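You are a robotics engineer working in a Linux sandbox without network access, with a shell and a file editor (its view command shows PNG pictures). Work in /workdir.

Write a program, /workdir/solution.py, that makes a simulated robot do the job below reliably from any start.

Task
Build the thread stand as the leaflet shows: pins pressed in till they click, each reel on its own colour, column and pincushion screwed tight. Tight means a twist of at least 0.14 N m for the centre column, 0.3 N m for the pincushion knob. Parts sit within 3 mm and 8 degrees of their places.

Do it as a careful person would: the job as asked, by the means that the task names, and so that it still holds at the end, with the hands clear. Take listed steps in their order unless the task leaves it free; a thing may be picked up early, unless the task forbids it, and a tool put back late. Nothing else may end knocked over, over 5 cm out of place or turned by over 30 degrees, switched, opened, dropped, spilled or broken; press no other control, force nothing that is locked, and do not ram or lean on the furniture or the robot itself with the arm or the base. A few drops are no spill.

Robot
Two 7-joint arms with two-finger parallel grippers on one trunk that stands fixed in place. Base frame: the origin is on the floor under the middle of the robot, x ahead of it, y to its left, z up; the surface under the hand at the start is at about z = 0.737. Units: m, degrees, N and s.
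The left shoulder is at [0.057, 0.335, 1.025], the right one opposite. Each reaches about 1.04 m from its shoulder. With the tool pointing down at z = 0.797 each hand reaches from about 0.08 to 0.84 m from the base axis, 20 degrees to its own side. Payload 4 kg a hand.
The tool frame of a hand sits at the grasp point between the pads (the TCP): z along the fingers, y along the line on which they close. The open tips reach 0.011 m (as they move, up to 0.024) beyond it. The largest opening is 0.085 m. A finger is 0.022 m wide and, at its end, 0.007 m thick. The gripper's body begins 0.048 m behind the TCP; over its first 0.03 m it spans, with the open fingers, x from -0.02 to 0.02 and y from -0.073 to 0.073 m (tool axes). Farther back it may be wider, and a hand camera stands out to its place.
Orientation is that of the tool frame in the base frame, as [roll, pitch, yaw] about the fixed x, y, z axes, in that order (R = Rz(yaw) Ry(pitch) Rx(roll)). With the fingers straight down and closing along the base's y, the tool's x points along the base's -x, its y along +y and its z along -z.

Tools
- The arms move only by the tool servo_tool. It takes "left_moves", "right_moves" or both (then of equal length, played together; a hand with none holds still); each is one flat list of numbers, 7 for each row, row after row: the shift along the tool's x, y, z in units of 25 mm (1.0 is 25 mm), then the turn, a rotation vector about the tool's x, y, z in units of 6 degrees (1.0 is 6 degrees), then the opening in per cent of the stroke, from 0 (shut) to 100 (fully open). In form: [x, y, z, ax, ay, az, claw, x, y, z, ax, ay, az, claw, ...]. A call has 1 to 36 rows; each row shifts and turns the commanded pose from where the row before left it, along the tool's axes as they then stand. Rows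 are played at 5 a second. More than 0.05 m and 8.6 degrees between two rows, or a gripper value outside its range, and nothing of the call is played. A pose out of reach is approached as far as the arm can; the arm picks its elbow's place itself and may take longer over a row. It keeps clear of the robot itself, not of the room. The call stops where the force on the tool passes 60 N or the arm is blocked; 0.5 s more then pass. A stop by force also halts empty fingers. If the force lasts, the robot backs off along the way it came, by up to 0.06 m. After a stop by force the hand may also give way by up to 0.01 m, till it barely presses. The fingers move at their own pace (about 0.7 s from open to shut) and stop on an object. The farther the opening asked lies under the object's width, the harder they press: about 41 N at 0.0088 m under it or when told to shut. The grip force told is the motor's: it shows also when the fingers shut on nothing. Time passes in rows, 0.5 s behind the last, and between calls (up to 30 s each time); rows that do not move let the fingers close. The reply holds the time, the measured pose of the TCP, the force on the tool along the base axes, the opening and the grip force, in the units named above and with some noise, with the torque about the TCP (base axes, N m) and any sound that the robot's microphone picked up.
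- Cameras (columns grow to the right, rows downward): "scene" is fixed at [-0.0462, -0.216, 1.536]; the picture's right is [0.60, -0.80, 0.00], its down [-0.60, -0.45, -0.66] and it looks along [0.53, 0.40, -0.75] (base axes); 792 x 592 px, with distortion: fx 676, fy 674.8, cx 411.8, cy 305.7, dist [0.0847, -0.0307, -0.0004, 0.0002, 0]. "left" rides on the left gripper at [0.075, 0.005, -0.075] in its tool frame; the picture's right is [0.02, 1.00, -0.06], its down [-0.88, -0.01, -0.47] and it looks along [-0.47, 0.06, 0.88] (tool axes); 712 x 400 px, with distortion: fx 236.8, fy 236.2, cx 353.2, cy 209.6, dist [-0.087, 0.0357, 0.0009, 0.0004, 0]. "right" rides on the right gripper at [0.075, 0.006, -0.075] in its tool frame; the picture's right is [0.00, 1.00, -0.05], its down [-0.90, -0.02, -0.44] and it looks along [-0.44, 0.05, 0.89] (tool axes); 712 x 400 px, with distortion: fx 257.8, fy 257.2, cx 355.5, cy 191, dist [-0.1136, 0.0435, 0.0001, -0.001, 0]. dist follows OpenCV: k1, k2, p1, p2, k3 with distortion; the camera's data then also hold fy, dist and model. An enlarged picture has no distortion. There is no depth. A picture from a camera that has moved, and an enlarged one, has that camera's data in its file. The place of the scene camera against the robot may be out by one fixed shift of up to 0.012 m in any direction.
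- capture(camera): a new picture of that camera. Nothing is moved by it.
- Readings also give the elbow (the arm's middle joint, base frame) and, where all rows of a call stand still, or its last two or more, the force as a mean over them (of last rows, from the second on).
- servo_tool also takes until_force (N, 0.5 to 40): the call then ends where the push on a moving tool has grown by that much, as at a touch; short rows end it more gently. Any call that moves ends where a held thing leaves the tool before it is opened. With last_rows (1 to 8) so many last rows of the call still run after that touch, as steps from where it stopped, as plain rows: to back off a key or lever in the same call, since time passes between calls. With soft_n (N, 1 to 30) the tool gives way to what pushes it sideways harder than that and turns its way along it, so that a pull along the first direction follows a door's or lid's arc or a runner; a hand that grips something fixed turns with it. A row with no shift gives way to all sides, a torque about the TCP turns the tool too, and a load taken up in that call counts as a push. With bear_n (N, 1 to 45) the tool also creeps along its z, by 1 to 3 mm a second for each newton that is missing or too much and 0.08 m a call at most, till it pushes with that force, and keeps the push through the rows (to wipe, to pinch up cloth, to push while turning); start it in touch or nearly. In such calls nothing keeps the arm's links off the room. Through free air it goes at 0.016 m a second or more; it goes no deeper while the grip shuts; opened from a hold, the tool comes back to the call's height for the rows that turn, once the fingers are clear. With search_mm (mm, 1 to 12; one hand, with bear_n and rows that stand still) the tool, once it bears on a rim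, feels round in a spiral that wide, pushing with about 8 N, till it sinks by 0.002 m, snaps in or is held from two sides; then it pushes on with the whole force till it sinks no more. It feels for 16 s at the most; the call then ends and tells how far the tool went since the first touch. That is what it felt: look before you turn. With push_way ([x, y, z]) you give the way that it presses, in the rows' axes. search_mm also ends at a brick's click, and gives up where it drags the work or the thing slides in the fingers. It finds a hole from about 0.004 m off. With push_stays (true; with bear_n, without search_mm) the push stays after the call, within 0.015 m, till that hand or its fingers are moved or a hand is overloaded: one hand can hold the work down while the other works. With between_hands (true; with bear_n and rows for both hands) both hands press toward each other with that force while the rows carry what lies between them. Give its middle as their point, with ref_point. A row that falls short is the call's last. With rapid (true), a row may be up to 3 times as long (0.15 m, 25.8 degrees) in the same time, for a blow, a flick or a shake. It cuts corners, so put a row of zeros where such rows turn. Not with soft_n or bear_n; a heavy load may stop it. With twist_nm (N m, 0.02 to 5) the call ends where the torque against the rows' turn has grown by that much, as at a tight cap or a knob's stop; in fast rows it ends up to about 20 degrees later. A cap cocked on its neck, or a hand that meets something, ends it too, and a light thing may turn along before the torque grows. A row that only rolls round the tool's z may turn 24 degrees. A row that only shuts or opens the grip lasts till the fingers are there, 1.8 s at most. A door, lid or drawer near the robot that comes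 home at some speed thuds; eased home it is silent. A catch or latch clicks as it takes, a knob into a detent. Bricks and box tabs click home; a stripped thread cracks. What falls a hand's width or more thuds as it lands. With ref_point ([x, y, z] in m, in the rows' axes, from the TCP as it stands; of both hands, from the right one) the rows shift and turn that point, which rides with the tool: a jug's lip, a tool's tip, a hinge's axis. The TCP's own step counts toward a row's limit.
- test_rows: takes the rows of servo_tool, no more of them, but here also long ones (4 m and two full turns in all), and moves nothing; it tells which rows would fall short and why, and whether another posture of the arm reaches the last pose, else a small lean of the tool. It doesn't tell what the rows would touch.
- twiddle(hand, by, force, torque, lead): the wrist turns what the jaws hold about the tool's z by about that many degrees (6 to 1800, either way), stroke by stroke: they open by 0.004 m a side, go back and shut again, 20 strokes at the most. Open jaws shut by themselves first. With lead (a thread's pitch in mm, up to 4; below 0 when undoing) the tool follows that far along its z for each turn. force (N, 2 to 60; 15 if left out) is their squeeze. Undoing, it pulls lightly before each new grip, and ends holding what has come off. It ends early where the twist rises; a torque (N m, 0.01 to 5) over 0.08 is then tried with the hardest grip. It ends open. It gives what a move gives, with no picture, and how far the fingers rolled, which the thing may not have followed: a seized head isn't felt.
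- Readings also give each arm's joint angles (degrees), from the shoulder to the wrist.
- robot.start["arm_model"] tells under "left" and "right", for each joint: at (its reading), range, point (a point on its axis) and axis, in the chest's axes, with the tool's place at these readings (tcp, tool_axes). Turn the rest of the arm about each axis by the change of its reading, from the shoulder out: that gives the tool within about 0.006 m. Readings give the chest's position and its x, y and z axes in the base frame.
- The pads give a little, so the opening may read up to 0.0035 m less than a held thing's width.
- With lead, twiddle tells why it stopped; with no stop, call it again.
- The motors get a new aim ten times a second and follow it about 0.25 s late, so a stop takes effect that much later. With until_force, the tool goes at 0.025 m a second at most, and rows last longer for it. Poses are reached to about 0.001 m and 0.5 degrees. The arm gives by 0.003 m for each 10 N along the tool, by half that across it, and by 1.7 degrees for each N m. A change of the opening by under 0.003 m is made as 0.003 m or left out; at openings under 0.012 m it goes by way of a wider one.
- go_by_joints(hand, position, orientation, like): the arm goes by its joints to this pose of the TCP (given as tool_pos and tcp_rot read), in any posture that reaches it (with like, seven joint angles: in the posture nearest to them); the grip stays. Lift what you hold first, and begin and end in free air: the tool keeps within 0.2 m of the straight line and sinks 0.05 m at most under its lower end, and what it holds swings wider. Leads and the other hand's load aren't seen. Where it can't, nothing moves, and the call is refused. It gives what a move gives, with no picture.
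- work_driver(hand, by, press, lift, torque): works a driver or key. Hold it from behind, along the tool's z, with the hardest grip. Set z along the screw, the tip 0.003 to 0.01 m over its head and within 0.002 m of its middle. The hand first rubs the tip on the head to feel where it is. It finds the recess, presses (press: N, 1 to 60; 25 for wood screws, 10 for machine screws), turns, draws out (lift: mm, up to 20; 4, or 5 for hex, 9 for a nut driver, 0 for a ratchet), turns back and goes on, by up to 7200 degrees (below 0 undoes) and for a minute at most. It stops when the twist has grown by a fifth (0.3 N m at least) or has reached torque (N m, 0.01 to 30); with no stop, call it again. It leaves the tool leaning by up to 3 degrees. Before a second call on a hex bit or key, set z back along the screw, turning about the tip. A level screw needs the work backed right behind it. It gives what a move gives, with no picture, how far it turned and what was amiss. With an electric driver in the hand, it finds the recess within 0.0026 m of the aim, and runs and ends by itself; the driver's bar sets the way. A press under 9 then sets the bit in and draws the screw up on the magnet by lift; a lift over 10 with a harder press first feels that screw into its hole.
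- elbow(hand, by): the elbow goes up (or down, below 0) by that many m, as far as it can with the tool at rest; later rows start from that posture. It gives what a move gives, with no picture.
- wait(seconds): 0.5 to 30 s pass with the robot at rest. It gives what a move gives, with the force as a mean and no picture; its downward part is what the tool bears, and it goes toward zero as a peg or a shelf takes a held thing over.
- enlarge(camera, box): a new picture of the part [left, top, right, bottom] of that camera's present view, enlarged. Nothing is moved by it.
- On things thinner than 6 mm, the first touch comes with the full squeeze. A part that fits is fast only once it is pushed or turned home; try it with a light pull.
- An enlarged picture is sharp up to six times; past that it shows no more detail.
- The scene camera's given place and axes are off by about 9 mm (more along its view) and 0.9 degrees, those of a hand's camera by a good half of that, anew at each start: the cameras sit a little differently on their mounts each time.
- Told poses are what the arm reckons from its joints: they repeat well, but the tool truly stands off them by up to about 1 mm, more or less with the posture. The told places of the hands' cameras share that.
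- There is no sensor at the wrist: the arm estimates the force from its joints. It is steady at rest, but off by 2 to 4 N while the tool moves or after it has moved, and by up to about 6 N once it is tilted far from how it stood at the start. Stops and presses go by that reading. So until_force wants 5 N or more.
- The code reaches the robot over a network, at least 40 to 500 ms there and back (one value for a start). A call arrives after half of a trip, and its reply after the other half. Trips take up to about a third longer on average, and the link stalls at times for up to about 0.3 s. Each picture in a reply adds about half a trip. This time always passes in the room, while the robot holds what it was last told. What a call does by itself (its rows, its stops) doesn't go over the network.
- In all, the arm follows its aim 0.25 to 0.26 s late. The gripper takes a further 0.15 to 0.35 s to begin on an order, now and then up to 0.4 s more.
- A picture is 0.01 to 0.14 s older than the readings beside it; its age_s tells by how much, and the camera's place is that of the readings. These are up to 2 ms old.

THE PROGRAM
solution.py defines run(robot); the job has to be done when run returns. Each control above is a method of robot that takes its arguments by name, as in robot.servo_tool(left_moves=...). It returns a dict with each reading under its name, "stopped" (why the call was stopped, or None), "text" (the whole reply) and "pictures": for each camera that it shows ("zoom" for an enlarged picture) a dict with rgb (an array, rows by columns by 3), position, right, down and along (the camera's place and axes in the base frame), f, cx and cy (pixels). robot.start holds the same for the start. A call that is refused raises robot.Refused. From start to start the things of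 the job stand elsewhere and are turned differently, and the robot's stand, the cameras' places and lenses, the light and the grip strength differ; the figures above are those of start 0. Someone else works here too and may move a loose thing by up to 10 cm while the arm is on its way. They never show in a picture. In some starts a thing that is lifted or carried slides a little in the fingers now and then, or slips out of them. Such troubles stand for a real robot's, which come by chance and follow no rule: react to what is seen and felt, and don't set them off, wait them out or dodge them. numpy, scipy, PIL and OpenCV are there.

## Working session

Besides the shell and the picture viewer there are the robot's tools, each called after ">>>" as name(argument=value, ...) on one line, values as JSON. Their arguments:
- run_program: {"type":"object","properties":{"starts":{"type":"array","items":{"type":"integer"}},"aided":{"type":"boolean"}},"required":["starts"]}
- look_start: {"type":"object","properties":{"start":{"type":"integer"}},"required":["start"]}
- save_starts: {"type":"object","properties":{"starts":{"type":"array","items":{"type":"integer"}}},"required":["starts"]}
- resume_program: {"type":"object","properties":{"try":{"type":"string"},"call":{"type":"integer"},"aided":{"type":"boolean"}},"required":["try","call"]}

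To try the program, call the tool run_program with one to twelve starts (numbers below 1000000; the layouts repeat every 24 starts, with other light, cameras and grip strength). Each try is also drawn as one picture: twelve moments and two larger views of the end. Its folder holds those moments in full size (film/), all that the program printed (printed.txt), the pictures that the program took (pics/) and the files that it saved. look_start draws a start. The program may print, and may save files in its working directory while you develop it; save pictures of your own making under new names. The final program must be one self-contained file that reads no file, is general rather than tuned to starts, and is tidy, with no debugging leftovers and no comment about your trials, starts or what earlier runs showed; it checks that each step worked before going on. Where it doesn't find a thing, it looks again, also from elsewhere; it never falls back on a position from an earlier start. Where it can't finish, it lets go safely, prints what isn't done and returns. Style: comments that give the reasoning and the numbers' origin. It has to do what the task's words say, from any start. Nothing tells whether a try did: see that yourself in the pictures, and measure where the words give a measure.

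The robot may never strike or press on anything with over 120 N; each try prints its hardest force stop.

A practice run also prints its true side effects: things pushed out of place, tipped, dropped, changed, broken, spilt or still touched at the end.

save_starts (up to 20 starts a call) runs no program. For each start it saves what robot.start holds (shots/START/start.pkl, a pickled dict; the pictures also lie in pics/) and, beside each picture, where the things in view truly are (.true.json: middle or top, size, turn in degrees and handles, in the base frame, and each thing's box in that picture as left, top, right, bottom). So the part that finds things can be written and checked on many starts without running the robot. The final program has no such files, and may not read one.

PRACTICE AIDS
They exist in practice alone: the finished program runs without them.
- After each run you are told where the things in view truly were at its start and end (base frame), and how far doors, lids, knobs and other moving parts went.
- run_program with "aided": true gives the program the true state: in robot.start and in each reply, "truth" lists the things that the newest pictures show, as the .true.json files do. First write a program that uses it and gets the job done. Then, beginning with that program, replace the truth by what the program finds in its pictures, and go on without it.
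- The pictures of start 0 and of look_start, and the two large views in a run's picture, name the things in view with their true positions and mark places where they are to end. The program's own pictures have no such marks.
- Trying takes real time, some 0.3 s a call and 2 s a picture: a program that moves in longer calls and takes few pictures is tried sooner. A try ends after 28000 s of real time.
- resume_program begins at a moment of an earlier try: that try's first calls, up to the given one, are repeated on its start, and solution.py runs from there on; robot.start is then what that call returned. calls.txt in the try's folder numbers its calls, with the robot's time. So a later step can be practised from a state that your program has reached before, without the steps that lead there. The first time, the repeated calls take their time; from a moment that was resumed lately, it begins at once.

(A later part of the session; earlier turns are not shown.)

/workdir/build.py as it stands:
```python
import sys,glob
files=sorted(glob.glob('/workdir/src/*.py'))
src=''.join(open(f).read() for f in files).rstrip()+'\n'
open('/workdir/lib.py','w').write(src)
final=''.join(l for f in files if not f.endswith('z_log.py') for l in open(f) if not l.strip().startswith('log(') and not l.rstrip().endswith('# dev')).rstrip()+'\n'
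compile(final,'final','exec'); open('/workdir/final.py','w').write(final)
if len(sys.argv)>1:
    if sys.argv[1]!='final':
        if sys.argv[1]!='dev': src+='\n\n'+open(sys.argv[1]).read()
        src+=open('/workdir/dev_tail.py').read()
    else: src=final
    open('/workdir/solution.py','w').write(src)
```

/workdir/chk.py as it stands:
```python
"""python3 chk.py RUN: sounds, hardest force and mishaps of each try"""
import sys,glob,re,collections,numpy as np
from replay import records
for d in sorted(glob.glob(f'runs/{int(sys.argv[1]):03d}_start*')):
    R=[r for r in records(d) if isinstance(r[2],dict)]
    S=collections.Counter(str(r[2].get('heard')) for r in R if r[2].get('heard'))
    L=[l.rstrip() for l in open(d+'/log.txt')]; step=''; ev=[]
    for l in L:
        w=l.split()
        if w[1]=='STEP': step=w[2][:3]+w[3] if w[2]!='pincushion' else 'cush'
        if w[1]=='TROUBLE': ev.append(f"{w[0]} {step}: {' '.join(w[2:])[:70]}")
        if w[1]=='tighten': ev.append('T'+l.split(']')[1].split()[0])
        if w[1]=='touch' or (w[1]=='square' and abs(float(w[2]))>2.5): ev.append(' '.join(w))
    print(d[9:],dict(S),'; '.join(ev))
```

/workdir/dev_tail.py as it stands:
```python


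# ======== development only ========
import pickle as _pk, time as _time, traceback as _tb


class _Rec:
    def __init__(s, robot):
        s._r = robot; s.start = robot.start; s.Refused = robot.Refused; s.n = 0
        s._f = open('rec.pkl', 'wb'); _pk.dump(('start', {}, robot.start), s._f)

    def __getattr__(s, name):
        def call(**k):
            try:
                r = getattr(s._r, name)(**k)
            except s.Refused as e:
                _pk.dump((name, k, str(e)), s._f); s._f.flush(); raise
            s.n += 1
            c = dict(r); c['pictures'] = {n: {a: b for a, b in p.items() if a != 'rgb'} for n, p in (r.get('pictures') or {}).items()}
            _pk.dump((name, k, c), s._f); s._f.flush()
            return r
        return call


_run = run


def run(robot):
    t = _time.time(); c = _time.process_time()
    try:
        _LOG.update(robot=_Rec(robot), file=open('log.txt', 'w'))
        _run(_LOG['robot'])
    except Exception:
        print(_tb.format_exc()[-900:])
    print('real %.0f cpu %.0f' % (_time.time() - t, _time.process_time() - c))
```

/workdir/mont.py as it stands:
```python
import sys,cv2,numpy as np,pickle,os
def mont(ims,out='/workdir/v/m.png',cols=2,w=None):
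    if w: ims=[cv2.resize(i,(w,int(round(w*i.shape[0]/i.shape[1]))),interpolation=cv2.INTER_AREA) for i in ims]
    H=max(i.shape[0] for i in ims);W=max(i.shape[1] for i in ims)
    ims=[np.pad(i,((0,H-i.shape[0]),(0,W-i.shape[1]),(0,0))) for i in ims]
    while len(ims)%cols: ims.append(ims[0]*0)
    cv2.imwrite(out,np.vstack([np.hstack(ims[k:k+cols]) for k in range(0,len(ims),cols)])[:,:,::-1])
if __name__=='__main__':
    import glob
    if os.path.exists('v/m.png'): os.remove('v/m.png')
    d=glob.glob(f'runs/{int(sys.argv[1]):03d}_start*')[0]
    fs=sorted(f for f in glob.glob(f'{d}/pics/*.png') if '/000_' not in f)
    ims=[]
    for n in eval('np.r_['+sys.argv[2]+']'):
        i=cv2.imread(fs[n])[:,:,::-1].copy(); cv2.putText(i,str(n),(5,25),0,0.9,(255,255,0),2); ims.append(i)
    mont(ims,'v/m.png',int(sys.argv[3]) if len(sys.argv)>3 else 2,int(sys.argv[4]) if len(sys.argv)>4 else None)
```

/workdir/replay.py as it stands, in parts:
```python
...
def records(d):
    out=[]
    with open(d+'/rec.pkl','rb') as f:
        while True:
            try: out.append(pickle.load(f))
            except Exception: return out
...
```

```bash
cd /workdir && export OMP_NUM_THREADS=1 && python3 chk.py 52 | cut -c1-420; cat > t42.py <<'E'
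from replay import *
import sys
for d in sorted(glob.glob('runs/%03d*'%int(sys.argv[1]))):
    R=records(d); out=[]; last=None
    for n,k,r in R:
        if isinstance(r,str): continue
        if n=='twiddle':
            h=k['hand']; out.append(f"{h[0]}{r.get('fingers rolled'):.0f}/{r.get('strokes')}{'*' if r['stopped'] else ''}({last[h+'_joint angles'][6]:.0f}>{r[h+'_joint angles'][6]:.0f})")
        if 'left_tool_pos' in r: last=r
    print(d[14:],' '.join(out))
E
python3 t42.py 52
```

```text
start5019 {'snap': 6} T0.68; 359 ree0: the red reel is not where it was; 928 touch (0.0 0.1 0.1) 0; T0.66
start5020 {'snap': 6} T0.63; 791 touch (0.0 -0.0 -0.0) 0; T0.64
start5021 {'snap': 6} T0.48; 598 square -8.19; 702 square -2.86; 731 square -2.93; 761 square -2.67; 829 touch (0.0 0.1 0.1) 0; T0.53
start5023 {'snap': 6} T0.32; 144 pin0: the pin is not where it was; 589 ree4: the blue reel is not where it was; 964 touch (0.3 -0.4 -0.6) 0; T0.53
start5025 {'snap': 6} T0.56; 189 pin1: the pin is not where it was; 334 touch (0.5 0.1 -0.6) 6.01; 880 touch (0.7 -0.9 -1.5) 0; T0.67
start5026 {'snap': 6, 'thud': 1} T0.97; 654 bob1: the bobbin slipped out of the fingers; 888 touch (-0.0 0.0 0.0) 0; T0.53
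start5028 {'snap': 6} T0.31; 688 square -3.24; 716 square -3.99; 747 square -3.97; 789 touch (-0.1 0.1 0.1) 0; T0.48
start5030 {'snap': 6} 109 col0: the column slipped out of the fingers; T0.6; 467 ree0: the red reel is not where it was; 777 square -25.1; 788 square -17.9; 794 square -9.87; 800 square -3.74; 871 square -3.15; 900 square -3.32; 929 square -4.55; 961 square -4.24; 999 touch (0.1 -0.1 -0.1) 0; T0.64
start5031 {'snap': 6} T0.38; 343 pin5: the pin slipped out of the fingers; 1050 touch (-0.0 -0.0 -0.0) 0; T0.8
start5039 {'snap': 6, 'thud': 1} T0.71; 154 pin0: the pin is not where it was; 563 ree3: the green reel slipped out of the fingers; 781 bob0: the bobbin is not where it was; 1060 touch (0.1 -0.1 -0.1) 0; T0.53
5019 l720/5(-86>65) l536/5*(-78>26) l720/5(-88>72) l720/5(-84>73) l720/5(-86>69) l323/4*(-83>51)
5020 r720/5(85>-80) r531/5*(74>-45) r720/5(89>-82) r720/5(77>-83) r429/4*(74>-114)
5021 l720/5(-92>72) l720/5(-80>75) l194/3*(-79>46) l720/5(-92>72) l720/5(-83>76) l694/6*(-80>18)
5023 r720/5(77>-75) r720/5(75>-73) r273/3*(70>-129) r720/5(84>-75) r720/5(88>-74) r720/5(87>-74) r97/3*(86>25)
5025 r720/5(79>-79) r720/5(73>-76) r192/3*(72>-48) r720/5(86>-83) r720/5(75>-77) r720/5(80>-78) r442/4*(79>-120)
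5026 r720/5(80>-77) r487/5*(72>-39) r720/5(83>-76) r720/5(79>-78) r720/5(79>-76) r264/3*(79>-126)
5028 r720/5(79>-76) r720/5(72>-76) r151/3*(73>-22) r720/5(88>-80) r720/5(78>-77) r720/5(79>-75) r442/4*(80>-107)
5030 r720/5(79>-79) r720/5(71>-75) r150/3*(71>-13) r720/5(90>-78) r720/5(77>-76) r365/4*(79>-36)
5031 l720/5(-90>68) l667/6*(-78>31) l720/5(-80>76) l720/5(-80>74) l567/5*(-78>69)
5039 r720/5(87>-81) r720/5(78>-83) r187/3*(77>-46) r720/5(92>-81) r720/5(81>-84) r720/5(80>-84) r11/2*(78>61)
```

```bash
cd /workdir && python3 build.py final && cmp final.py solution.py && cp final.py final_053.py && python3 names.py final.py | tail -4 && grep -nE "log\(|# dev|open\(|pickle|truth|start [0-9]" solution.py; grep -n -B1 -A8 "^def seat_bearing" solution.py; grep -n -A22 "def screw_on" solution.py; wc -l solution.py
```

```text
unused defs {'run'}
unused attrs set()
unknown attrs {'MARGIN', 'sum', 'THICK', 'append', 'STEP', 'reshape'}
long lines []
760:    return np.log(rgb[..., 0] / rgb[..., 2])
1635-
1636:def seat_bearing(seat, base, arm):
1637-    """Where the camera side should point at a seat: away from the column, else along the arm."""
1638-    if apart(seat.foot, base.foot) > 0.01:
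1639-        return bearing(seat.foot - base.foot)
1640-    # A screwing stroke is half a turn. Begun a quarter back, it keeps off the wrist's limit, where the arm swings.
1641-    return bearing(seat.foot - arm.shoulder) + 90 * (seat.shape in TIGHT)
1642-
1643-
1644-def run(robot):
1461:    def screw_on(self, arm, seat):
1462-        """Runs the part down its thread and tightens it."""
1463-        held, arm.load, yaw = arm.held, None, seat_bearing(seat, self.base, arm)
1464-        start = held.foot + (held.shape.tips * held.scale + tip_reach(held.width)) * UP
1465-        if np.linalg.norm(start - arm.position) > 0.003 or abs(arm.attitude()[1]) > 2:      # it has slid: grip anew
1466-            arm.open_to(held.width + 4 * PLAY)
1467-            arm.move(start, pitch=0, stride=0.005)
1468-            arm.move(start, yaw)
1469-        depth, turns = held.foot[2] - seat.foot[2], 0.0
1470-        pushes = itertools.cycle((9, 18, 2))    # a push keeps the base from turning, but uses up the pads' friction
1471-        for _ in range(5 + int(depth / LEAD / 2)):
1472-            reply = arm.call("twiddle", hand=arm.side, by=720, force=20, torque=0.3, lead=LEAD / MM)
1473-            arm.follow(1.0)
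1474-            arm.opening = held.width + 2 * PLAY
1475-            turns += abs(reply.get("fingers rolled", 720)) / 360
1476-            if arm.stopped and "twist" not in arm.stopped:
1477-                break
1478-            # If the twist has not risen long after it should have, the base may be turning along.
1479-            if (arm.stopped or turns > depth / LEAD + 2) and self.tighten(arm, TIGHT[seat.shape], next(pushes)):
1480-                return arm.move(at_height(arm.aim, held.skin[:, 2].max() + 0.05), stride=0.015)
1481-            arm.move(start - min(turns * LEAD, depth) * UP, yaw)    # the hand lags behind the lead
1482-        raise Failure(f"the {seat.name} did not come tight")
1483-
1652 solution.py
```

>>> run_program(starts=[6012,6013,6014,6015,6016,6017,6018,6019,6020,6021])

```text
start 6012: the program ran to its end; ended at 1741 s after 814 calls; force stops 0; side effects: none; picture: runs/053_start6012/film.png
truly, at the start (base frame, m): thread stand base middle [0.474, -0.074, 0.766], turned -73.0 degrees; red cotton reel middle [0.423, 0.252, 0.77], turned 96.0 degrees; orange cotton reel middle [0.295, 0.032, 0.77], turned -96.0 degrees; yellow cotton reel middle [0.305, 0.178, 0.77], turned 104.0 degrees; green cotton reel middle [0.472, 0.044, 0.77], turned 144.0 degrees; blue cotton reel middle [0.311, 0.135, 0.77], turned 65.0 degrees; purple cotton reel middle [0.437, 0.326, 0.77], turned 116.0 degrees; wound bobbin middle [0.356, -0.082, 0.754], turned 28.0 degrees; wound bobbin middle [0.345, -0.478, 0.754], turned 101.0 degrees; wound bobbin middle [0.313, -0.351, 0.754], turned -177.0 degrees; wound bobbin middle [0.454, -0.252, 0.754], turned 75.0 degrees; wound bobbin middle [0.438, -0.446, 0.754], turned -67.0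 degrees; bobbin tier middle [0.588, -0.391, 0.762], turned -18.0 degrees; spool pin middle [0.56, 0.098, 0.779], turned -89.0 degrees; spool pin middle [0.559, 0.137, 0.779], turned -73.0 degrees; spool pin middle [0.531, 0.171, 0.779], turned 173.0 degrees
truly, at the end (base frame, m): thread stand base middle [0.473, -0.075, 0.766], turned -74.0 degrees; red cotton reel middle [0.413, -0.092, 0.794], turned 87.0 degrees; orange cotton reel middle [0.458, -0.135, 0.794], turned -105.0 degrees; yellow cotton reel middle [0.518, -0.118, 0.794], turned 119.0 degrees; green cotton reel middle [0.534, -0.058, 0.794], turned 86.0 degrees; blue cotton reel middle [0.489, -0.014, 0.794], turned 60.0 degrees; purple cotton reel middle [0.429, -0.031, 0.794], turned 72.0 degrees; wound bobbin middle [0.438, -0.084, 0.869], turned 38.0 degrees; wound bobbin middle [0.471, -0.11, 0.869], turned 111.0 degrees; wound bobbin middle [0.454, -0.044, 0.869], turned 179.0 degrees; wound bobbin middle [0.496, -0.046, 0.869], turned 87.0 degrees; wound bobbin middle [0.507, -0.087, 0.869], turned -56.0 degrees; bobbin tier middle [0.474, -0.074, 0.87], turned -3.0 degrees; spool pin middle [0.428, -0.031, 0.791], turned -114.0 degrees; spool pin middle [0.489, -0.014, 0.791], turned -79.0 degrees; spool pin middle [0.458, -0.136, 0.791], turned 168.0 degrees

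start 6013: the program ran to its end; ended at 1808 s after 982 calls; force stops 0; side effects: none; picture: runs/053_start6013/film.png
truly, at the start (base frame, m): thread stand base middle [0.526, 0.182, 0.767], turned -124.0 degrees; red cotton reel middle [0.396, 0.428, 0.771], turned 120.0 degrees; orange cotton reel middle [0.508, 0.413, 0.771], turned -148.0 degrees; yellow cotton reel middle [0.39, 0.275, 0.771], turned 173.0 degrees; green cotton reel middle [0.573, 0.614, 0.762], turned 34.0 degrees; blue cotton reel middle [0.592, 0.541, 0.771], turned -83.0 degrees; purple cotton reel middle [0.512, 0.552, 0.771], turned -19.0 degrees; wound bobbin middle [0.347, -0.246, 0.755], turned 151.0 degrees; wound bobbin middle [0.397, -0.079, 0.755], turned 176.0 degrees; wound bobbin middle [0.448, 0.028, 0.755], turned 107.0 degrees; wound bobbin middle [0.343, 0.166, 0.755], turned 93.0 degrees; wound bobbin middle [0.342, 0.114, 0.755], turned -159.0 degrees; bobbin tier middle [0.577, -0.188, 0.763], turned 6.0 degrees; spool pin middle [0.632, 0.269, 0.78], turned -90.0 degrees; spool pin middle [0.642, 0.336, 0.78], turned 137.0 degrees; spool pin middle [0.625, 0.381, 0.78], turned -85.0 degrees
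truly, at the end (base frame, m): thread stand base middle [0.526, 0.182, 0.767], turned -125.0 degrees; red cotton reel middle [0.474, 0.218, 0.794], turned 114.0 degrees; orange cotton reel middle [0.469, 0.156, 0.794], turned -154.0 degrees; yellow cotton reel middle [0.52, 0.12, 0.794], turned 167.0 degrees; green cotton reel middle [0.577, 0.146, 0.794], turned 30.0 degrees; blue cotton reel middle [0.582, 0.208, 0.794], turned -85.0 degrees; purple cotton reel middle [0.532, 0.245, 0.794], turned -23.0 degrees; wound bobbin middle [0.536, 0.216, 0.869], turned 119.0 degrees; wound bobbin middle [0.561, 0.183, 0.869], turned -170.0 degrees; wound bobbin middle [0.538, 0.148, 0.869], turned 117.0 degrees; wound bobbin middle [0.497, 0.203, 0.869], turned 109.0 degrees; wound bobbin middle [0.497, 0.161, 0.869], turned -151.0 degrees; bobbin tier middle [0.526, 0.182, 0.869], turned 19.0 degrees; spool pin middle [0.469, 0.156, 0.791], turned -96.0 degrees; spool pin middle [0.577, 0.146, 0.791], turned 131.0 degrees; spool pin middle [0.475, 0.218, 0.791], turned -90.0 degrees

start 6014: the program ran to its end; ended at 2237 s after 1276 calls; force stops 0; side effects: none; picture: runs/053_start6014/film.png
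truly, at the start (base frame, m): thread stand base middle [0.432, -0.002, 0.76], turned -66.0 degrees; red cotton reel middle [0.422, 0.371, 0.764], turned 81.0 degrees; orange cotton reel middle [0.289, 0.252, 0.764], turned -102.0 degrees; yellow cotton reel middle [0.368, 0.308, 0.764], turned -55.0 degrees; green cotton reel middle [0.31, 0.016, 0.764], turned -75.0 degrees; blue cotton reel middle [0.328, 0.365, 0.764], turned 51.0 degrees; purple cotton reel middle [0.274, 0.115, 0.764], turned -147.0 degrees; wound bobbin middle [0.384, -0.405, 0.748], turned 84.0 degrees; wound bobbin middle [0.312, -0.112, 0.748], turned -126.0 degrees; wound bobbin middle [0.273, -0.107, 0.748], turned 22.0 degrees; wound bobbin middle [0.422, -0.457, 0.748], turned 154.0 degrees; wound bobbin middle [0.35, -0.313, 0.748], turned -98.0 degrees; bobbin tier middle [0.523, -0.353, 0.756], turned -68.0 degrees; spool pin middle [0.538, 0.15, 0.773], turned 115.0 degrees; spool pin middle [0.539, 0.189, 0.773], turned -92.0 degrees; spool pin middle [0.54, 0.227, 0.773], turned -23.0 degrees
truly, at the end (base frame, m): thread stand base middle [0.43, -0.002, 0.76], turned -75.0 degrees; red cotton reel middle [0.371, -0.017, 0.787], turned 65.0 degrees; orange cotton reel middle [0.414, -0.061, 0.787], turned -100.0 degrees; yellow cotton reel middle [0.474, -0.045, 0.787], turned -61.0 degrees; green cotton reel middle [0.49, 0.013, 0.787], turned -81.0 degrees; blue cotton reel middle [0.446, 0.058, 0.787], turned 44.0 degrees; purple cotton reel middle [0.388, 0.042, 0.787], turned -143.0 degrees; wound bobbin middle [0.463, -0.014, 0.861], turned 95.0 degrees; wound bobbin middle [0.412, 0.029, 0.861], turned -144.0 degrees; wound bobbin middle [0.396, -0.01, 0.861],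 turned 15.0 degrees; wound bobbin middle [0.453, 0.026, 0.861], turned -161.0 degrees; wound bobbin middle [0.428, -0.036, 0.861], turned -128.0 degrees; bobbin tier middle [0.43, -0.001, 0.861], turned -76.0 degrees; spool pin middle [0.447, 0.058, 0.784], turned 111.0 degrees; spool pin middle [0.371, -0.017, 0.784], turned -87.0 degrees; spool pin middle [0.49, 0.014, 0.784], turned -29.0 degrees

start 6015: the program ran to its end; ended at 1835 s after 1016 calls; force stops 0; side effects: none; picture: runs/053_start6015/film.png
truly, at the start (base frame, m): thread stand base middle [0.532, 0.171, 0.757], turned -92.0 degrees; red cotton reel middle [0.523, 0.565, 0.76], turned 89.0 degrees; orange cotton reel middle [0.508, 0.635, 0.752], turned -154.0 degrees; yellow cotton reel middle [0.374, 0.436, 0.76], turned -4.0 degrees; green cotton reel middle [0.517, 0.32, 0.76], turned -146.0 degrees; blue cotton reel middle [0.408, 0.531, 0.76], turned 23.0 degrees; purple cotton reel middle [0.373, 0.359, 0.76], turned -86.0 degrees; wound bobbin middle [0.473, -0.234, 0.745], turned 33.0 degrees; wound bobbin middle [0.326, 0.12, 0.745], turned 109.0 degrees; wound bobbin middle [0.294, 0.073, 0.74], turned -107.0 degrees; wound bobbin middle [0.347, 0.285, 0.745], turned -52.0 degrees; wound bobbin middle [0.269, -0.081, 0.74], turned 77.0 degrees; bobbin tier middle [0.615, -0.202, 0.753], turned 92.0 degrees; spool pin middle [0.613, 0.328, 0.769], turned 96.0 degrees; spool pin middle [0.619, 0.366, 0.769], turned -94.0 degrees; spool pin middle [0.624, 0.404, 0.769], turned 33.0 degrees
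truly, at the end (base frame, m): thread stand base middle [0.533, 0.172, 0.757], turned -99.0 degrees; red cotton reel middle [0.472, 0.182, 0.783], turned 37.0 degrees; orange cotton reel middle [0.494, 0.124, 0.783], turned -166.0 degrees; yellow cotton reel middle [0.555, 0.115, 0.783], turned -2.0 degrees; green cotton reel middle [0.594, 0.162, 0.783], turned -148.0 degrees; blue cotton reel middle [0.572, 0.219, 0.783], turned 22.0 degrees; purple cotton reel middle [0.511, 0.23, 0.783], turned -86.0 degrees; wound bobbin middle [0.556, 0.147, 0.857], turned 33.0 degrees; wound bobbin middle [0.515, 0.142, 0.857], turned 124.0 degrees; wound bobbin middle [0.527, 0.207, 0.857], turned -83.0 degrees; wound bobbin middle [0.498, 0.179, 0.857], turned -68.0 degrees; wound bobbin middle [0.564, 0.188, 0.857], turned 137.0 degrees; bobbin tier middle [0.532, 0.172, 0.858], turned 116.0 degrees; spool pin middle [0.472, 0.182, 0.781], turned 55.0 degrees; spool pin middle [0.494, 0.124, 0.781], turned -93.0 degrees; spool pin middle [0.554, 0.115, 0.781], turned 32.0 degrees

start 6016: the program ran to its end; ended at 2122 s after 1157 calls; force stops 0; side effects: none; picture: runs/053_start6016/film.png
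truly, at the start (base frame, m): thread stand base middle [0.577, 0.198, 0.771], turned -90.0 degrees; red cotton reel middle [0.617, 0.569, 0.775], turned 155.0 degrees; orange cotton reel middle [0.441, 0.382, 0.775], turned 45.0 degrees; yellow cotton reel middle [0.509, 0.582, 0.775], turned 173.0 degrees; green cotton reel middle [0.441, 0.177, 0.775], turned -163.0 degrees; blue cotton reel middle [0.466, 0.253, 0.775], turned 2.0 degrees; purple cotton reel middle [0.449, 0.461, 0.775], turned -114.0 degrees; wound bobbin middle [0.54, 0.042, 0.76], turned -140.0 degrees; wound bobbin middle [0.438, 0.001, 0.76], turned -115.0 degrees; wound bobbin middle [0.451, -0.278, 0.751], turned -50.0 degrees; wound bobbin middle [0.452, 0.3, 0.76], turned 167.0 degrees; wound bobbin middle [0.378, 0.219, 0.76], turned 16.0 degrees; bobbin tier middle [0.588, -0.205, 0.768], turned -93.0 degrees; spool pin middle [0.661, 0.375, 0.784], turned 87.0 degrees; spool pin middle [0.669, 0.409, 0.784], turned -31.0 degrees; spool pin middle [0.669, 0.447, 0.784], turned -49.0 degrees
truly, at the end (base frame, m): thread stand base middle [0.576, 0.198, 0.771], turned -90.0 degrees; red cotton reel middle [0.515, 0.198, 0.799], turned 113.0 degrees; orange cotton reel middle [0.545, 0.145, 0.799], turned 45.0 degrees; yellow cotton reel middle [0.607, 0.144, 0.799], turned -98.0 degrees; green cotton reel middle [0.639, 0.198, 0.799], turned -163.0 degrees; blue cotton reel middle [0.608, 0.251, 0.799], turned -57.0 degrees; purple cotton reel middle [0.545, 0.253, 0.799], turned -115.0 degrees; wound bobbin middle [0.606, 0.219, 0.873], turned -131.0 degrees; wound bobbin middle [0.606, 0.177, 0.873], turned -91.0 degrees; wound bobbin middle [0.565, 0.231, 0.873], turned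 -49.0 degrees; wound bobbin middle [0.565, 0.164, 0.873], turned -179.0 degrees; wound bobbin middle [0.541, 0.198, 0.873], turned 28.0 degrees; bobbin tier middle [0.577, 0.198, 0.874], turned -90.0 degrees; spool pin middle [0.514, 0.198, 0.796], turned 45.0 degrees; spool pin middle [0.545, 0.144, 0.796], turned -33.0 degrees; spool pin middle [0.607, 0.144, 0.796], turned -49.0 degrees

start 6017: the program ran to its end; ended at 1717 s after 914 calls; force stops 0; side effects: none; picture: runs/053_start6017/film.png
truly, at the start (base frame, m): thread stand base middle [0.485, 0.149, 0.766], turned -5.0 degrees; red cotton reel middle [0.368, 0.026, 0.77], turned 148.0 degrees; orange cotton reel middle [0.308, 0.16, 0.77], turned -15.0 degrees; yellow cotton reel middle [0.299, 0.04, 0.77], turned 90.0 degrees; green cotton reel middle [0.46, 0.543, 0.762], turned -136.0 degrees; blue cotton reel middle [0.435, 0.333, 0.77], turned -124.0 degrees; purple cotton reel middle [0.308, 0.402, 0.77], turned 112.0 degrees; wound bobbin middle [0.361, -0.123, 0.754], turned 145.0 degrees; wound bobbin middle [0.403, -0.327, 0.754], turned 59.0 degrees; wound bobbin middle [0.433, -0.066, 0.754], turned -143.0 degrees; wound bobbin middle [0.424, -0.169, 0.754], turned -150.0 degrees; wound bobbin middle [0.309, -0.199, 0.754], turned 59.0 degrees; bobbin tier middle [0.58, -0.195, 0.762], turned -31.0 degrees; spool pin middle [0.523, 0.254, 0.779], turned -150.0 degrees; spool pin middle [0.537, 0.306, 0.779], turned -69.0 degrees; spool pin middle [0.534, 0.345, 0.779], turned -86.0 degrees
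truly, at the end (base frame, m): thread stand base middle [0.485, 0.149, 0.766], turned -8.0 degrees; red cotton reel middle [0.477, 0.087, 0.794], turned 150.0 degrees; orange cotton reel middle [0.534, 0.11, 0.794], turned -14.0 degrees; yellow cotton reel middle [0.542, 0.172, 0.794], turned 91.0 degrees; green cotton reel middle [0.493, 0.21, 0.794], turned -136.0 degrees; blue cotton reel middle [0.435, 0.187, 0.794], turned -122.0 degrees; purple cotton reel middle [0.427, 0.125, 0.794], turned 91.0 degrees; wound bobbin middle [0.509, 0.176, 0.869], turned 157.0 degrees; wound bobbin middle [0.48, 0.114, 0.869], turned 60.0 degrees; wound bobbin middle [0.467, 0.181, 0.869], turned -115.0 degrees; wound bobbin middle [0.449, 0.142, 0.869], turned -161.0 degrees; wound bobbin middle [0.517, 0.135, 0.869], turned 65.0 degrees; bobbin tier middle [0.485, 0.149, 0.869], turned -6.0 degrees; spool pin middle [0.534, 0.11, 0.791], turned -150.0 degrees; spool pin middle [0.542, 0.172, 0.791], turned -67.0 degrees; spool pin middle [0.435, 0.187, 0.791], turned -85.0 degrees

start 6018: the program ran to its end; ended at 1770 s after 877 calls; force stops 0; side effects: none; picture: runs/053_start6018/film.png
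truly, at the start (base frame, m): thread stand base middle [0.392, 0.075, 0.772], turned 73.0 degrees; red cotton reel middle [0.3, 0.353, 0.775], turned -120.0 degrees; orange cotton reel middle [0.359, 0.372, 0.775], turned -40.0 degrees; yellow cotton reel middle [0.444, 0.43, 0.775], turned -155.0 degrees; green cotton reel middle [0.429, 0.223, 0.775], turned 166.0 degrees; blue cotton reel middle [0.285, 0.165, 0.775], turned 97.0 degrees; purple cotton reel middle [0.277, 0.242, 0.775], turned 139.0 degrees; wound bobbin middle [0.295, -0.227, 0.76], turned -173.0 degrees; wound bobbin middle [0.288, -0.154, 0.76], turned 172.0 degrees; wound bobbin middle [0.334, -0.244, 0.76], turned -171.0 degrees; wound bobbin middle [0.338, -0.356, 0.76], turned 67.0 degrees; wound bobbin middle [0.401, -0.156, 0.76], turned 24.0 degrees; bobbin tier middle [0.596, -0.262, 0.768], turned 78.0 degrees; spool pin middle [0.512, 0.216, 0.784], turned 133.0 degrees; spool pin middle [0.534, 0.24, 0.784], turned 21.0 degrees; spool pin middle [0.535, 0.277, 0.784], turned -148.0 degrees
truly, at the end (base frame, m): thread stand base middle [0.389, 0.075, 0.772], turned 69.0 degrees; red cotton reel middle [0.444, 0.054, 0.797], turned -124.0 degrees; orange cotton reel middle [0.434, 0.112, 0.797], turned -42.0 degrees; yellow cotton reel middle [0.379, 0.133, 0.797], turned -157.0 degrees; green cotton reel middle [0.333, 0.097, 0.797], turned 133.0 degrees; blue cotton reel middle [0.342, 0.038, 0.797], turned 94.0 degrees; purple cotton reel middle [0.398, 0.017, 0.797], turned 146.0 degrees; wound bobbin middle [0.42, 0.063, 0.869], turned -178.0 degrees; wound bobbin middle [0.371, 0.105, 0.869], turned -171.0 degrees; wound bobbin middle [0.411, 0.102, 0.869], turned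 -160.0 degrees; wound bobbin middle [0.356, 0.068, 0.869], turned 125.0 degrees; wound bobbin middle [0.386, 0.042, 0.869], turned 20.0 degrees; bobbin tier middle [0.389, 0.076, 0.869], turned 68.0 degrees; spool pin middle [0.435, 0.113, 0.795], turned 132.0 degrees; spool pin middle [0.398, 0.017, 0.795], turned 18.0 degrees; spool pin middle [0.343, 0.038, 0.795], turned -162.0 degrees

start 6019: the program ran to its end; ended at 2365 s after 1191 calls; force stops 0; side effects: none; picture: runs/053_start6019/film.png
truly, at the start (base frame, m): thread stand base middle [0.452, 0.05, 0.775], turned -92.0 degrees; red cotton reel middle [0.282, 0.438, 0.779], turned 54.0 degrees; orange cotton reel middle [0.452, 0.318, 0.779], turned 86.0 degrees; yellow cotton reel middle [0.463, 0.214, 0.779], turned -140.0 degrees; green cotton reel middle [0.278, 0.324, 0.779], turned 11.0 degrees; blue cotton reel middle [0.294, 0.21, 0.779], turned -80.0 degrees; purple cotton reel middle [0.29, 0.381, 0.779], turned -178.0 degrees; wound bobbin middle [0.309, -0.063, 0.763], turned -61.0 degrees; wound bobbin middle [0.266, -0.022, 0.763], turned 7.0 degrees; wound bobbin middle [0.399, -0.354, 0.763], turned 102.0 degrees; wound bobbin middle [0.393, 0.184, 0.763], turned 91.0 degrees; wound bobbin middle [0.289, -0.135, 0.763], turned 54.0 degrees; bobbin tier middle [0.561, -0.265, 0.771], turned -102.0 degrees; spool pin middle [0.532, 0.242, 0.788], turned 17.0 degrees; spool pin middle [0.513, 0.298, 0.788], turned -62.0 degrees; spool pin middle [0.516, 0.317, 0.788], turned -44.0 degrees
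truly, at the end (base frame, m): thread stand base middle [0.451, 0.051, 0.775], turned -98.0 degrees; red cotton reel middle [0.39, 0.059, 0.802], turned -15.0 degrees; orange cotton reel middle [0.413, 0.003, 0.802], turned 86.0 degrees; yellow cotton reel middle [0.475, -0.006, 0.802], turned -142.0 degrees; blue cotton reel middle [0.49, 0.1, 0.802], turned -81.0 degrees; purple cotton reel middle [0.428, 0.109, 0.802], turned -178.0 degrees; wound bobbin middle [0.477, 0.026, 0.877], turned -53.0 degrees; wound bobbin middle [0.483, 0.068, 0.877], turned 16.0 degrees; wound bobbin middle [0.436, 0.019, 0.877], turned 114.0 degrees; wound bobbin middle [0.446, 0.086, 0.877], turned 70.0 degrees; wound bobbin middle [0.417, 0.056, 0.877], turned 57.0 degrees; bobbin tier middle [0.452, 0.051, 0.877], turned -99.0 degrees; spool pin middle [0.39, 0.06, 0.799], turned 1.0 degrees; spool pin middle [0.513, 0.042, 0.799], turned 30.0 degrees; spool pin middle [0.49, 0.1, 0.799], turned -47.0 degrees; spool pin middle [0.413, 0.002, 0.799], turned -51.0 degrees

start 6020: the program ran to its end; ended at 1592 s after 839 calls; force stops 0; side effects: none; picture: runs/053_start6020/film.png
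truly, at the start (base frame, m): thread stand base middle [0.444, 0.102, 0.757], turned -93.0 degrees; red cotton reel middle [0.36, 0.268, 0.761], turned -34.0 degrees; orange cotton reel middle [0.315, 0.098, 0.761], turned 99.0 degrees; yellow cotton reel middle [0.297, 0.502, 0.761], turned -96.0 degrees; green cotton reel middle [0.275, 0.222, 0.761], turned 60.0 degrees; blue cotton reel middle [0.418, 0.354, 0.761], turned 112.0 degrees; purple cotton reel middle [0.416, 0.524, 0.761], turned 128.0 degrees; wound bobbin middle [0.272, 0.112, 0.745], turned 169.0 degrees; wound bobbin middle [0.476, -0.085, 0.745], turned -81.0 degrees; wound bobbin middle [0.392, -0.391, 0.736], turned 135.0 degrees; wound bobbin middle [0.271, -0.189, 0.745], turned -116.0 degrees; wound bobbin middle [0.246, 0.003, 0.736], turned 21.0 degrees; bobbin tier middle [0.544, -0.254, 0.753], turned 3.0 degrees; spool pin middle [0.531, 0.273, 0.77], turned -134.0 degrees; spool pin middle [0.506, 0.328, 0.77], turned 133.0 degrees; spool pin middle [0.509, 0.347, 0.77], turned 144.0 degrees
truly, at the end (base frame, m): thread stand base middle [0.445, 0.102, 0.757], turned -93.0 degrees; red cotton reel middle [0.381, 0.105, 0.785], turned -46.0 degrees; orange cotton reel middle [0.41, 0.049, 0.785], turned 119.0 degrees; yellow cotton reel middle [0.473, 0.046, 0.785], turned -101.0 degrees; green cotton reel middle [0.508, 0.098, 0.785], turned 56.0 degrees; blue cotton reel middle [0.48, 0.155, 0.785], turned 107.0 degrees; purple cotton reel middle [0.416, 0.158, 0.785], turned 122.0 degrees; wound bobbin middle [0.409, 0.102, 0.861], turned 169.0 degrees; wound bobbin middle [0.473, 0.079, 0.861], turned -63.0 degrees; wound bobbin middle [0.475, 0.122, 0.861], turned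 94.0 degrees; wound bobbin middle [0.433, 0.067, 0.861], turned -158.0 degrees; wound bobbin middle [0.435, 0.136, 0.861], turned -53.0 degrees; bobbin tier middle [0.445, 0.101, 0.861], turned -20.0 degrees; spool pin middle [0.381, 0.105, 0.782], turned -164.0 degrees; spool pin middle [0.416, 0.158, 0.781], turned 130.0 degrees; spool pin middle [0.479, 0.155, 0.782], turned 120.0 degrees

start 6021: the program ran to its end; ended at 2902 s after 1341 calls; force stops 0; side effects: none; picture: runs/053_start6021/film.png
truly, at the start (base frame, m): thread stand base middle [0.452, 0.032, 0.764], turned 97.0 degrees; red cotton reel middle [0.363, 0.255, 0.768], turned -179.0 degrees; orange cotton reel middle [0.285, 0.384, 0.768], turned 40.0 degrees; yellow cotton reel middle [0.279, 0.466, 0.768], turned -127.0 degrees; green cotton reel middle [0.374, 0.441, 0.768], turned 126.0 degrees; blue cotton reel middle [0.237, 0.32, 0.768], turned 92.0 degrees; purple cotton reel middle [0.305, 0.247, 0.768], turned -114.0 degrees; wound bobbin middle [0.44, 0.203, 0.752], turned -91.0 degrees; wound bobbin middle [0.281, -0.058, 0.752], turned -115.0 degrees; wound bobbin middle [0.488, -0.224, 0.752], turned -27.0 degrees; wound bobbin middle [0.28, 0.087, 0.752], turned -178.0 degrees; wound bobbin middle [0.325, -0.155, 0.752], turned -37.0 degrees; bobbin tier middle [0.563, -0.291, 0.76], turned -15.0 degrees; spool pin middle [0.513, 0.264, 0.776], turned 120.0 degrees; spool pin middle [0.509, 0.302, 0.776], turned 22.0 degrees; spool pin middle [0.479, 0.339, 0.776], turned 161.0 degrees
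truly, at the end (base frame, m): thread stand base middle [0.453, 0.055, 0.764], turned 77.0 degrees; red cotton reel middle [0.513, 0.041, 0.791], turned 159.0 degrees; orange cotton reel middle [0.496, 0.1, 0.791], turned 8.0 degrees; yellow cotton reel middle [0.435, 0.114, 0.791], turned -149.0 degrees; green cotton reel middle [0.393, 0.069, 0.791], turned 72.0 degrees; blue cotton reel middle [0.411, 0.009, 0.791], turned 81.0 degrees; purple cotton reel middle [0.471, -0.004, 0.791], turned -139.0 degrees; wound bobbin middle [0.42, 0.042, 0.866], turned -84.0 degrees; wound bobbin middle [0.43, 0.083, 0.866], turned -21.0 degrees; wound bobbin middle [0.455, 0.02, 0.866], turned -64.0 degrees; wound bobbin middle [0.472, 0.086, 0.866], turned -173.0 degrees; wound bobbin middle [0.488, 0.047, 0.866], turned -84.0 degrees; bobbin tier middle [0.453, 0.056, 0.866], turned 5.0 degrees; spool pin middle [0.41, 0.009, 0.788], turned 96.0 degrees; spool pin middle [0.471, -0.005, 0.788], turned 92.0 degrees; spool pin middle [0.392, 0.069, 0.788], turned 126.0 degrees
```

```bash
cd /workdir && cmp solution.py final_053.py && ls runs | grep 053 && for s in 6012 6013 6014 6015 6016 6017 6018 6019 6020 6021; do echo "== $s"; wc -l < runs/053_start$s/calls.txt; cat runs/053_start$s/printed.txt | tail -15; done; ls runs/053_start6019; sed -n 1,60p un.py
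```

```text
053_start6012
053_start6013
053_start6014
053_start6015
053_start6016
053_start6017
053_start6018
053_start6019
053_start6020
053_start6021
== 6012
814
== 6013
982
== 6014
1276
== 6015
1016
== 6016
1157
== 6017
914
== 6018
877
== 6019
1191
== 6020
839
== 6021
1341
calls.txt
film
film.png
pics
printed.txt
solution.py
"""views from an unaided run's saved pictures"""
import glob,re,json,cv2,numpy as np
def pics(run,start):
    d=f'runs/{run:03d}_start{start}'
    fs=sorted(glob.glob(d+'/pics/*_zoom.png'),key=lambda f:int(re.search(r'/(\d+)_[a-z]+\.png',f)[1]))
    calls=[int(l.split()[0]) for l in open(d+'/calls.txt') if 'enlarge' in l]
    return dict(zip(calls,fs))
def picture(f):
    j=json.load(open(f[:-4]+'.json')); j['rgb']=cv2.imread(f)[:,:,::-1].copy(); return j
```

```bash
cd /workdir && cat story.py | head -60; head -30 runs/053_start6021/calls.txt
```

```text
"""python3 story.py RUN START: list zoom pictures with camera place; with LO HI STEP: montage of the low ones"""
import glob,cv2,re,json,sys,numpy as np
from mont import mont
d=f'runs/{int(sys.argv[1]):03d}_start{sys.argv[2]}'
fs=sorted(glob.glob(d+'/pics/*_zoom.png'),key=lambda f:int(re.search(r'/(\d+)_[a-z]+\.png',f)[1]))
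calls=[l.split() for l in open(d+'/calls.txt') if 'enlarge' in l]
J=[json.load(open(f[:-4]+'.json')) for f in fs]
if len(sys.argv)==3:
    print(len(fs),len(calls))
    print(' '.join(c[0]+(':%d,%d'%(j['position'][0]*100,j['position'][1]*100)) if j['position'][2]<1.0 else '.' for c,j in zip(calls,J)))
else:
    ims=[]
    want=eval('np.r_['+sys.argv[3]+']')
    for c,f in zip(calls,fs):
        if int(c[0]) in want:
            i=cv2.imread(f)[:,:,::-1].copy(); cv2.putText(i,c[0]+' '+c[1],(5,25),0,0.9,(255,255,0),2); ims.append(i)
    mont(ims,cols=4,w=480)
1 2.0 s servo_tool
2 4.0 s servo_tool
3 4.5 s enlarge
4 5.0 s enlarge
5 8.4 s servo_tool
6 11.5 s servo_tool
7 12.0 s enlarge
8 12.6 s enlarge
9 15.4 s servo_tool
10 17.9 s servo_tool
11 19.6 s servo_tool
12 22.4 s servo_tool
13 24.6 s servo_tool
14 24.9 s enlarge
15 27.3 s servo_tool
16 28.5 s elbow
17 28.9 s enlarge
18 31.5 s servo_tool
19 33.7 s elbow
20 34.2 s enlarge
21 36.9 s servo_tool
22 39.4 s servo_tool
23 39.8 s enlarge
24 42.3 s servo_tool
25 42.7 s enlarge
26 45.0 s servo_tool
27 45.5 s enlarge
28 48.2 s servo_tool
29 50.7 s servo_tool
30 51.2 s enlarge
```

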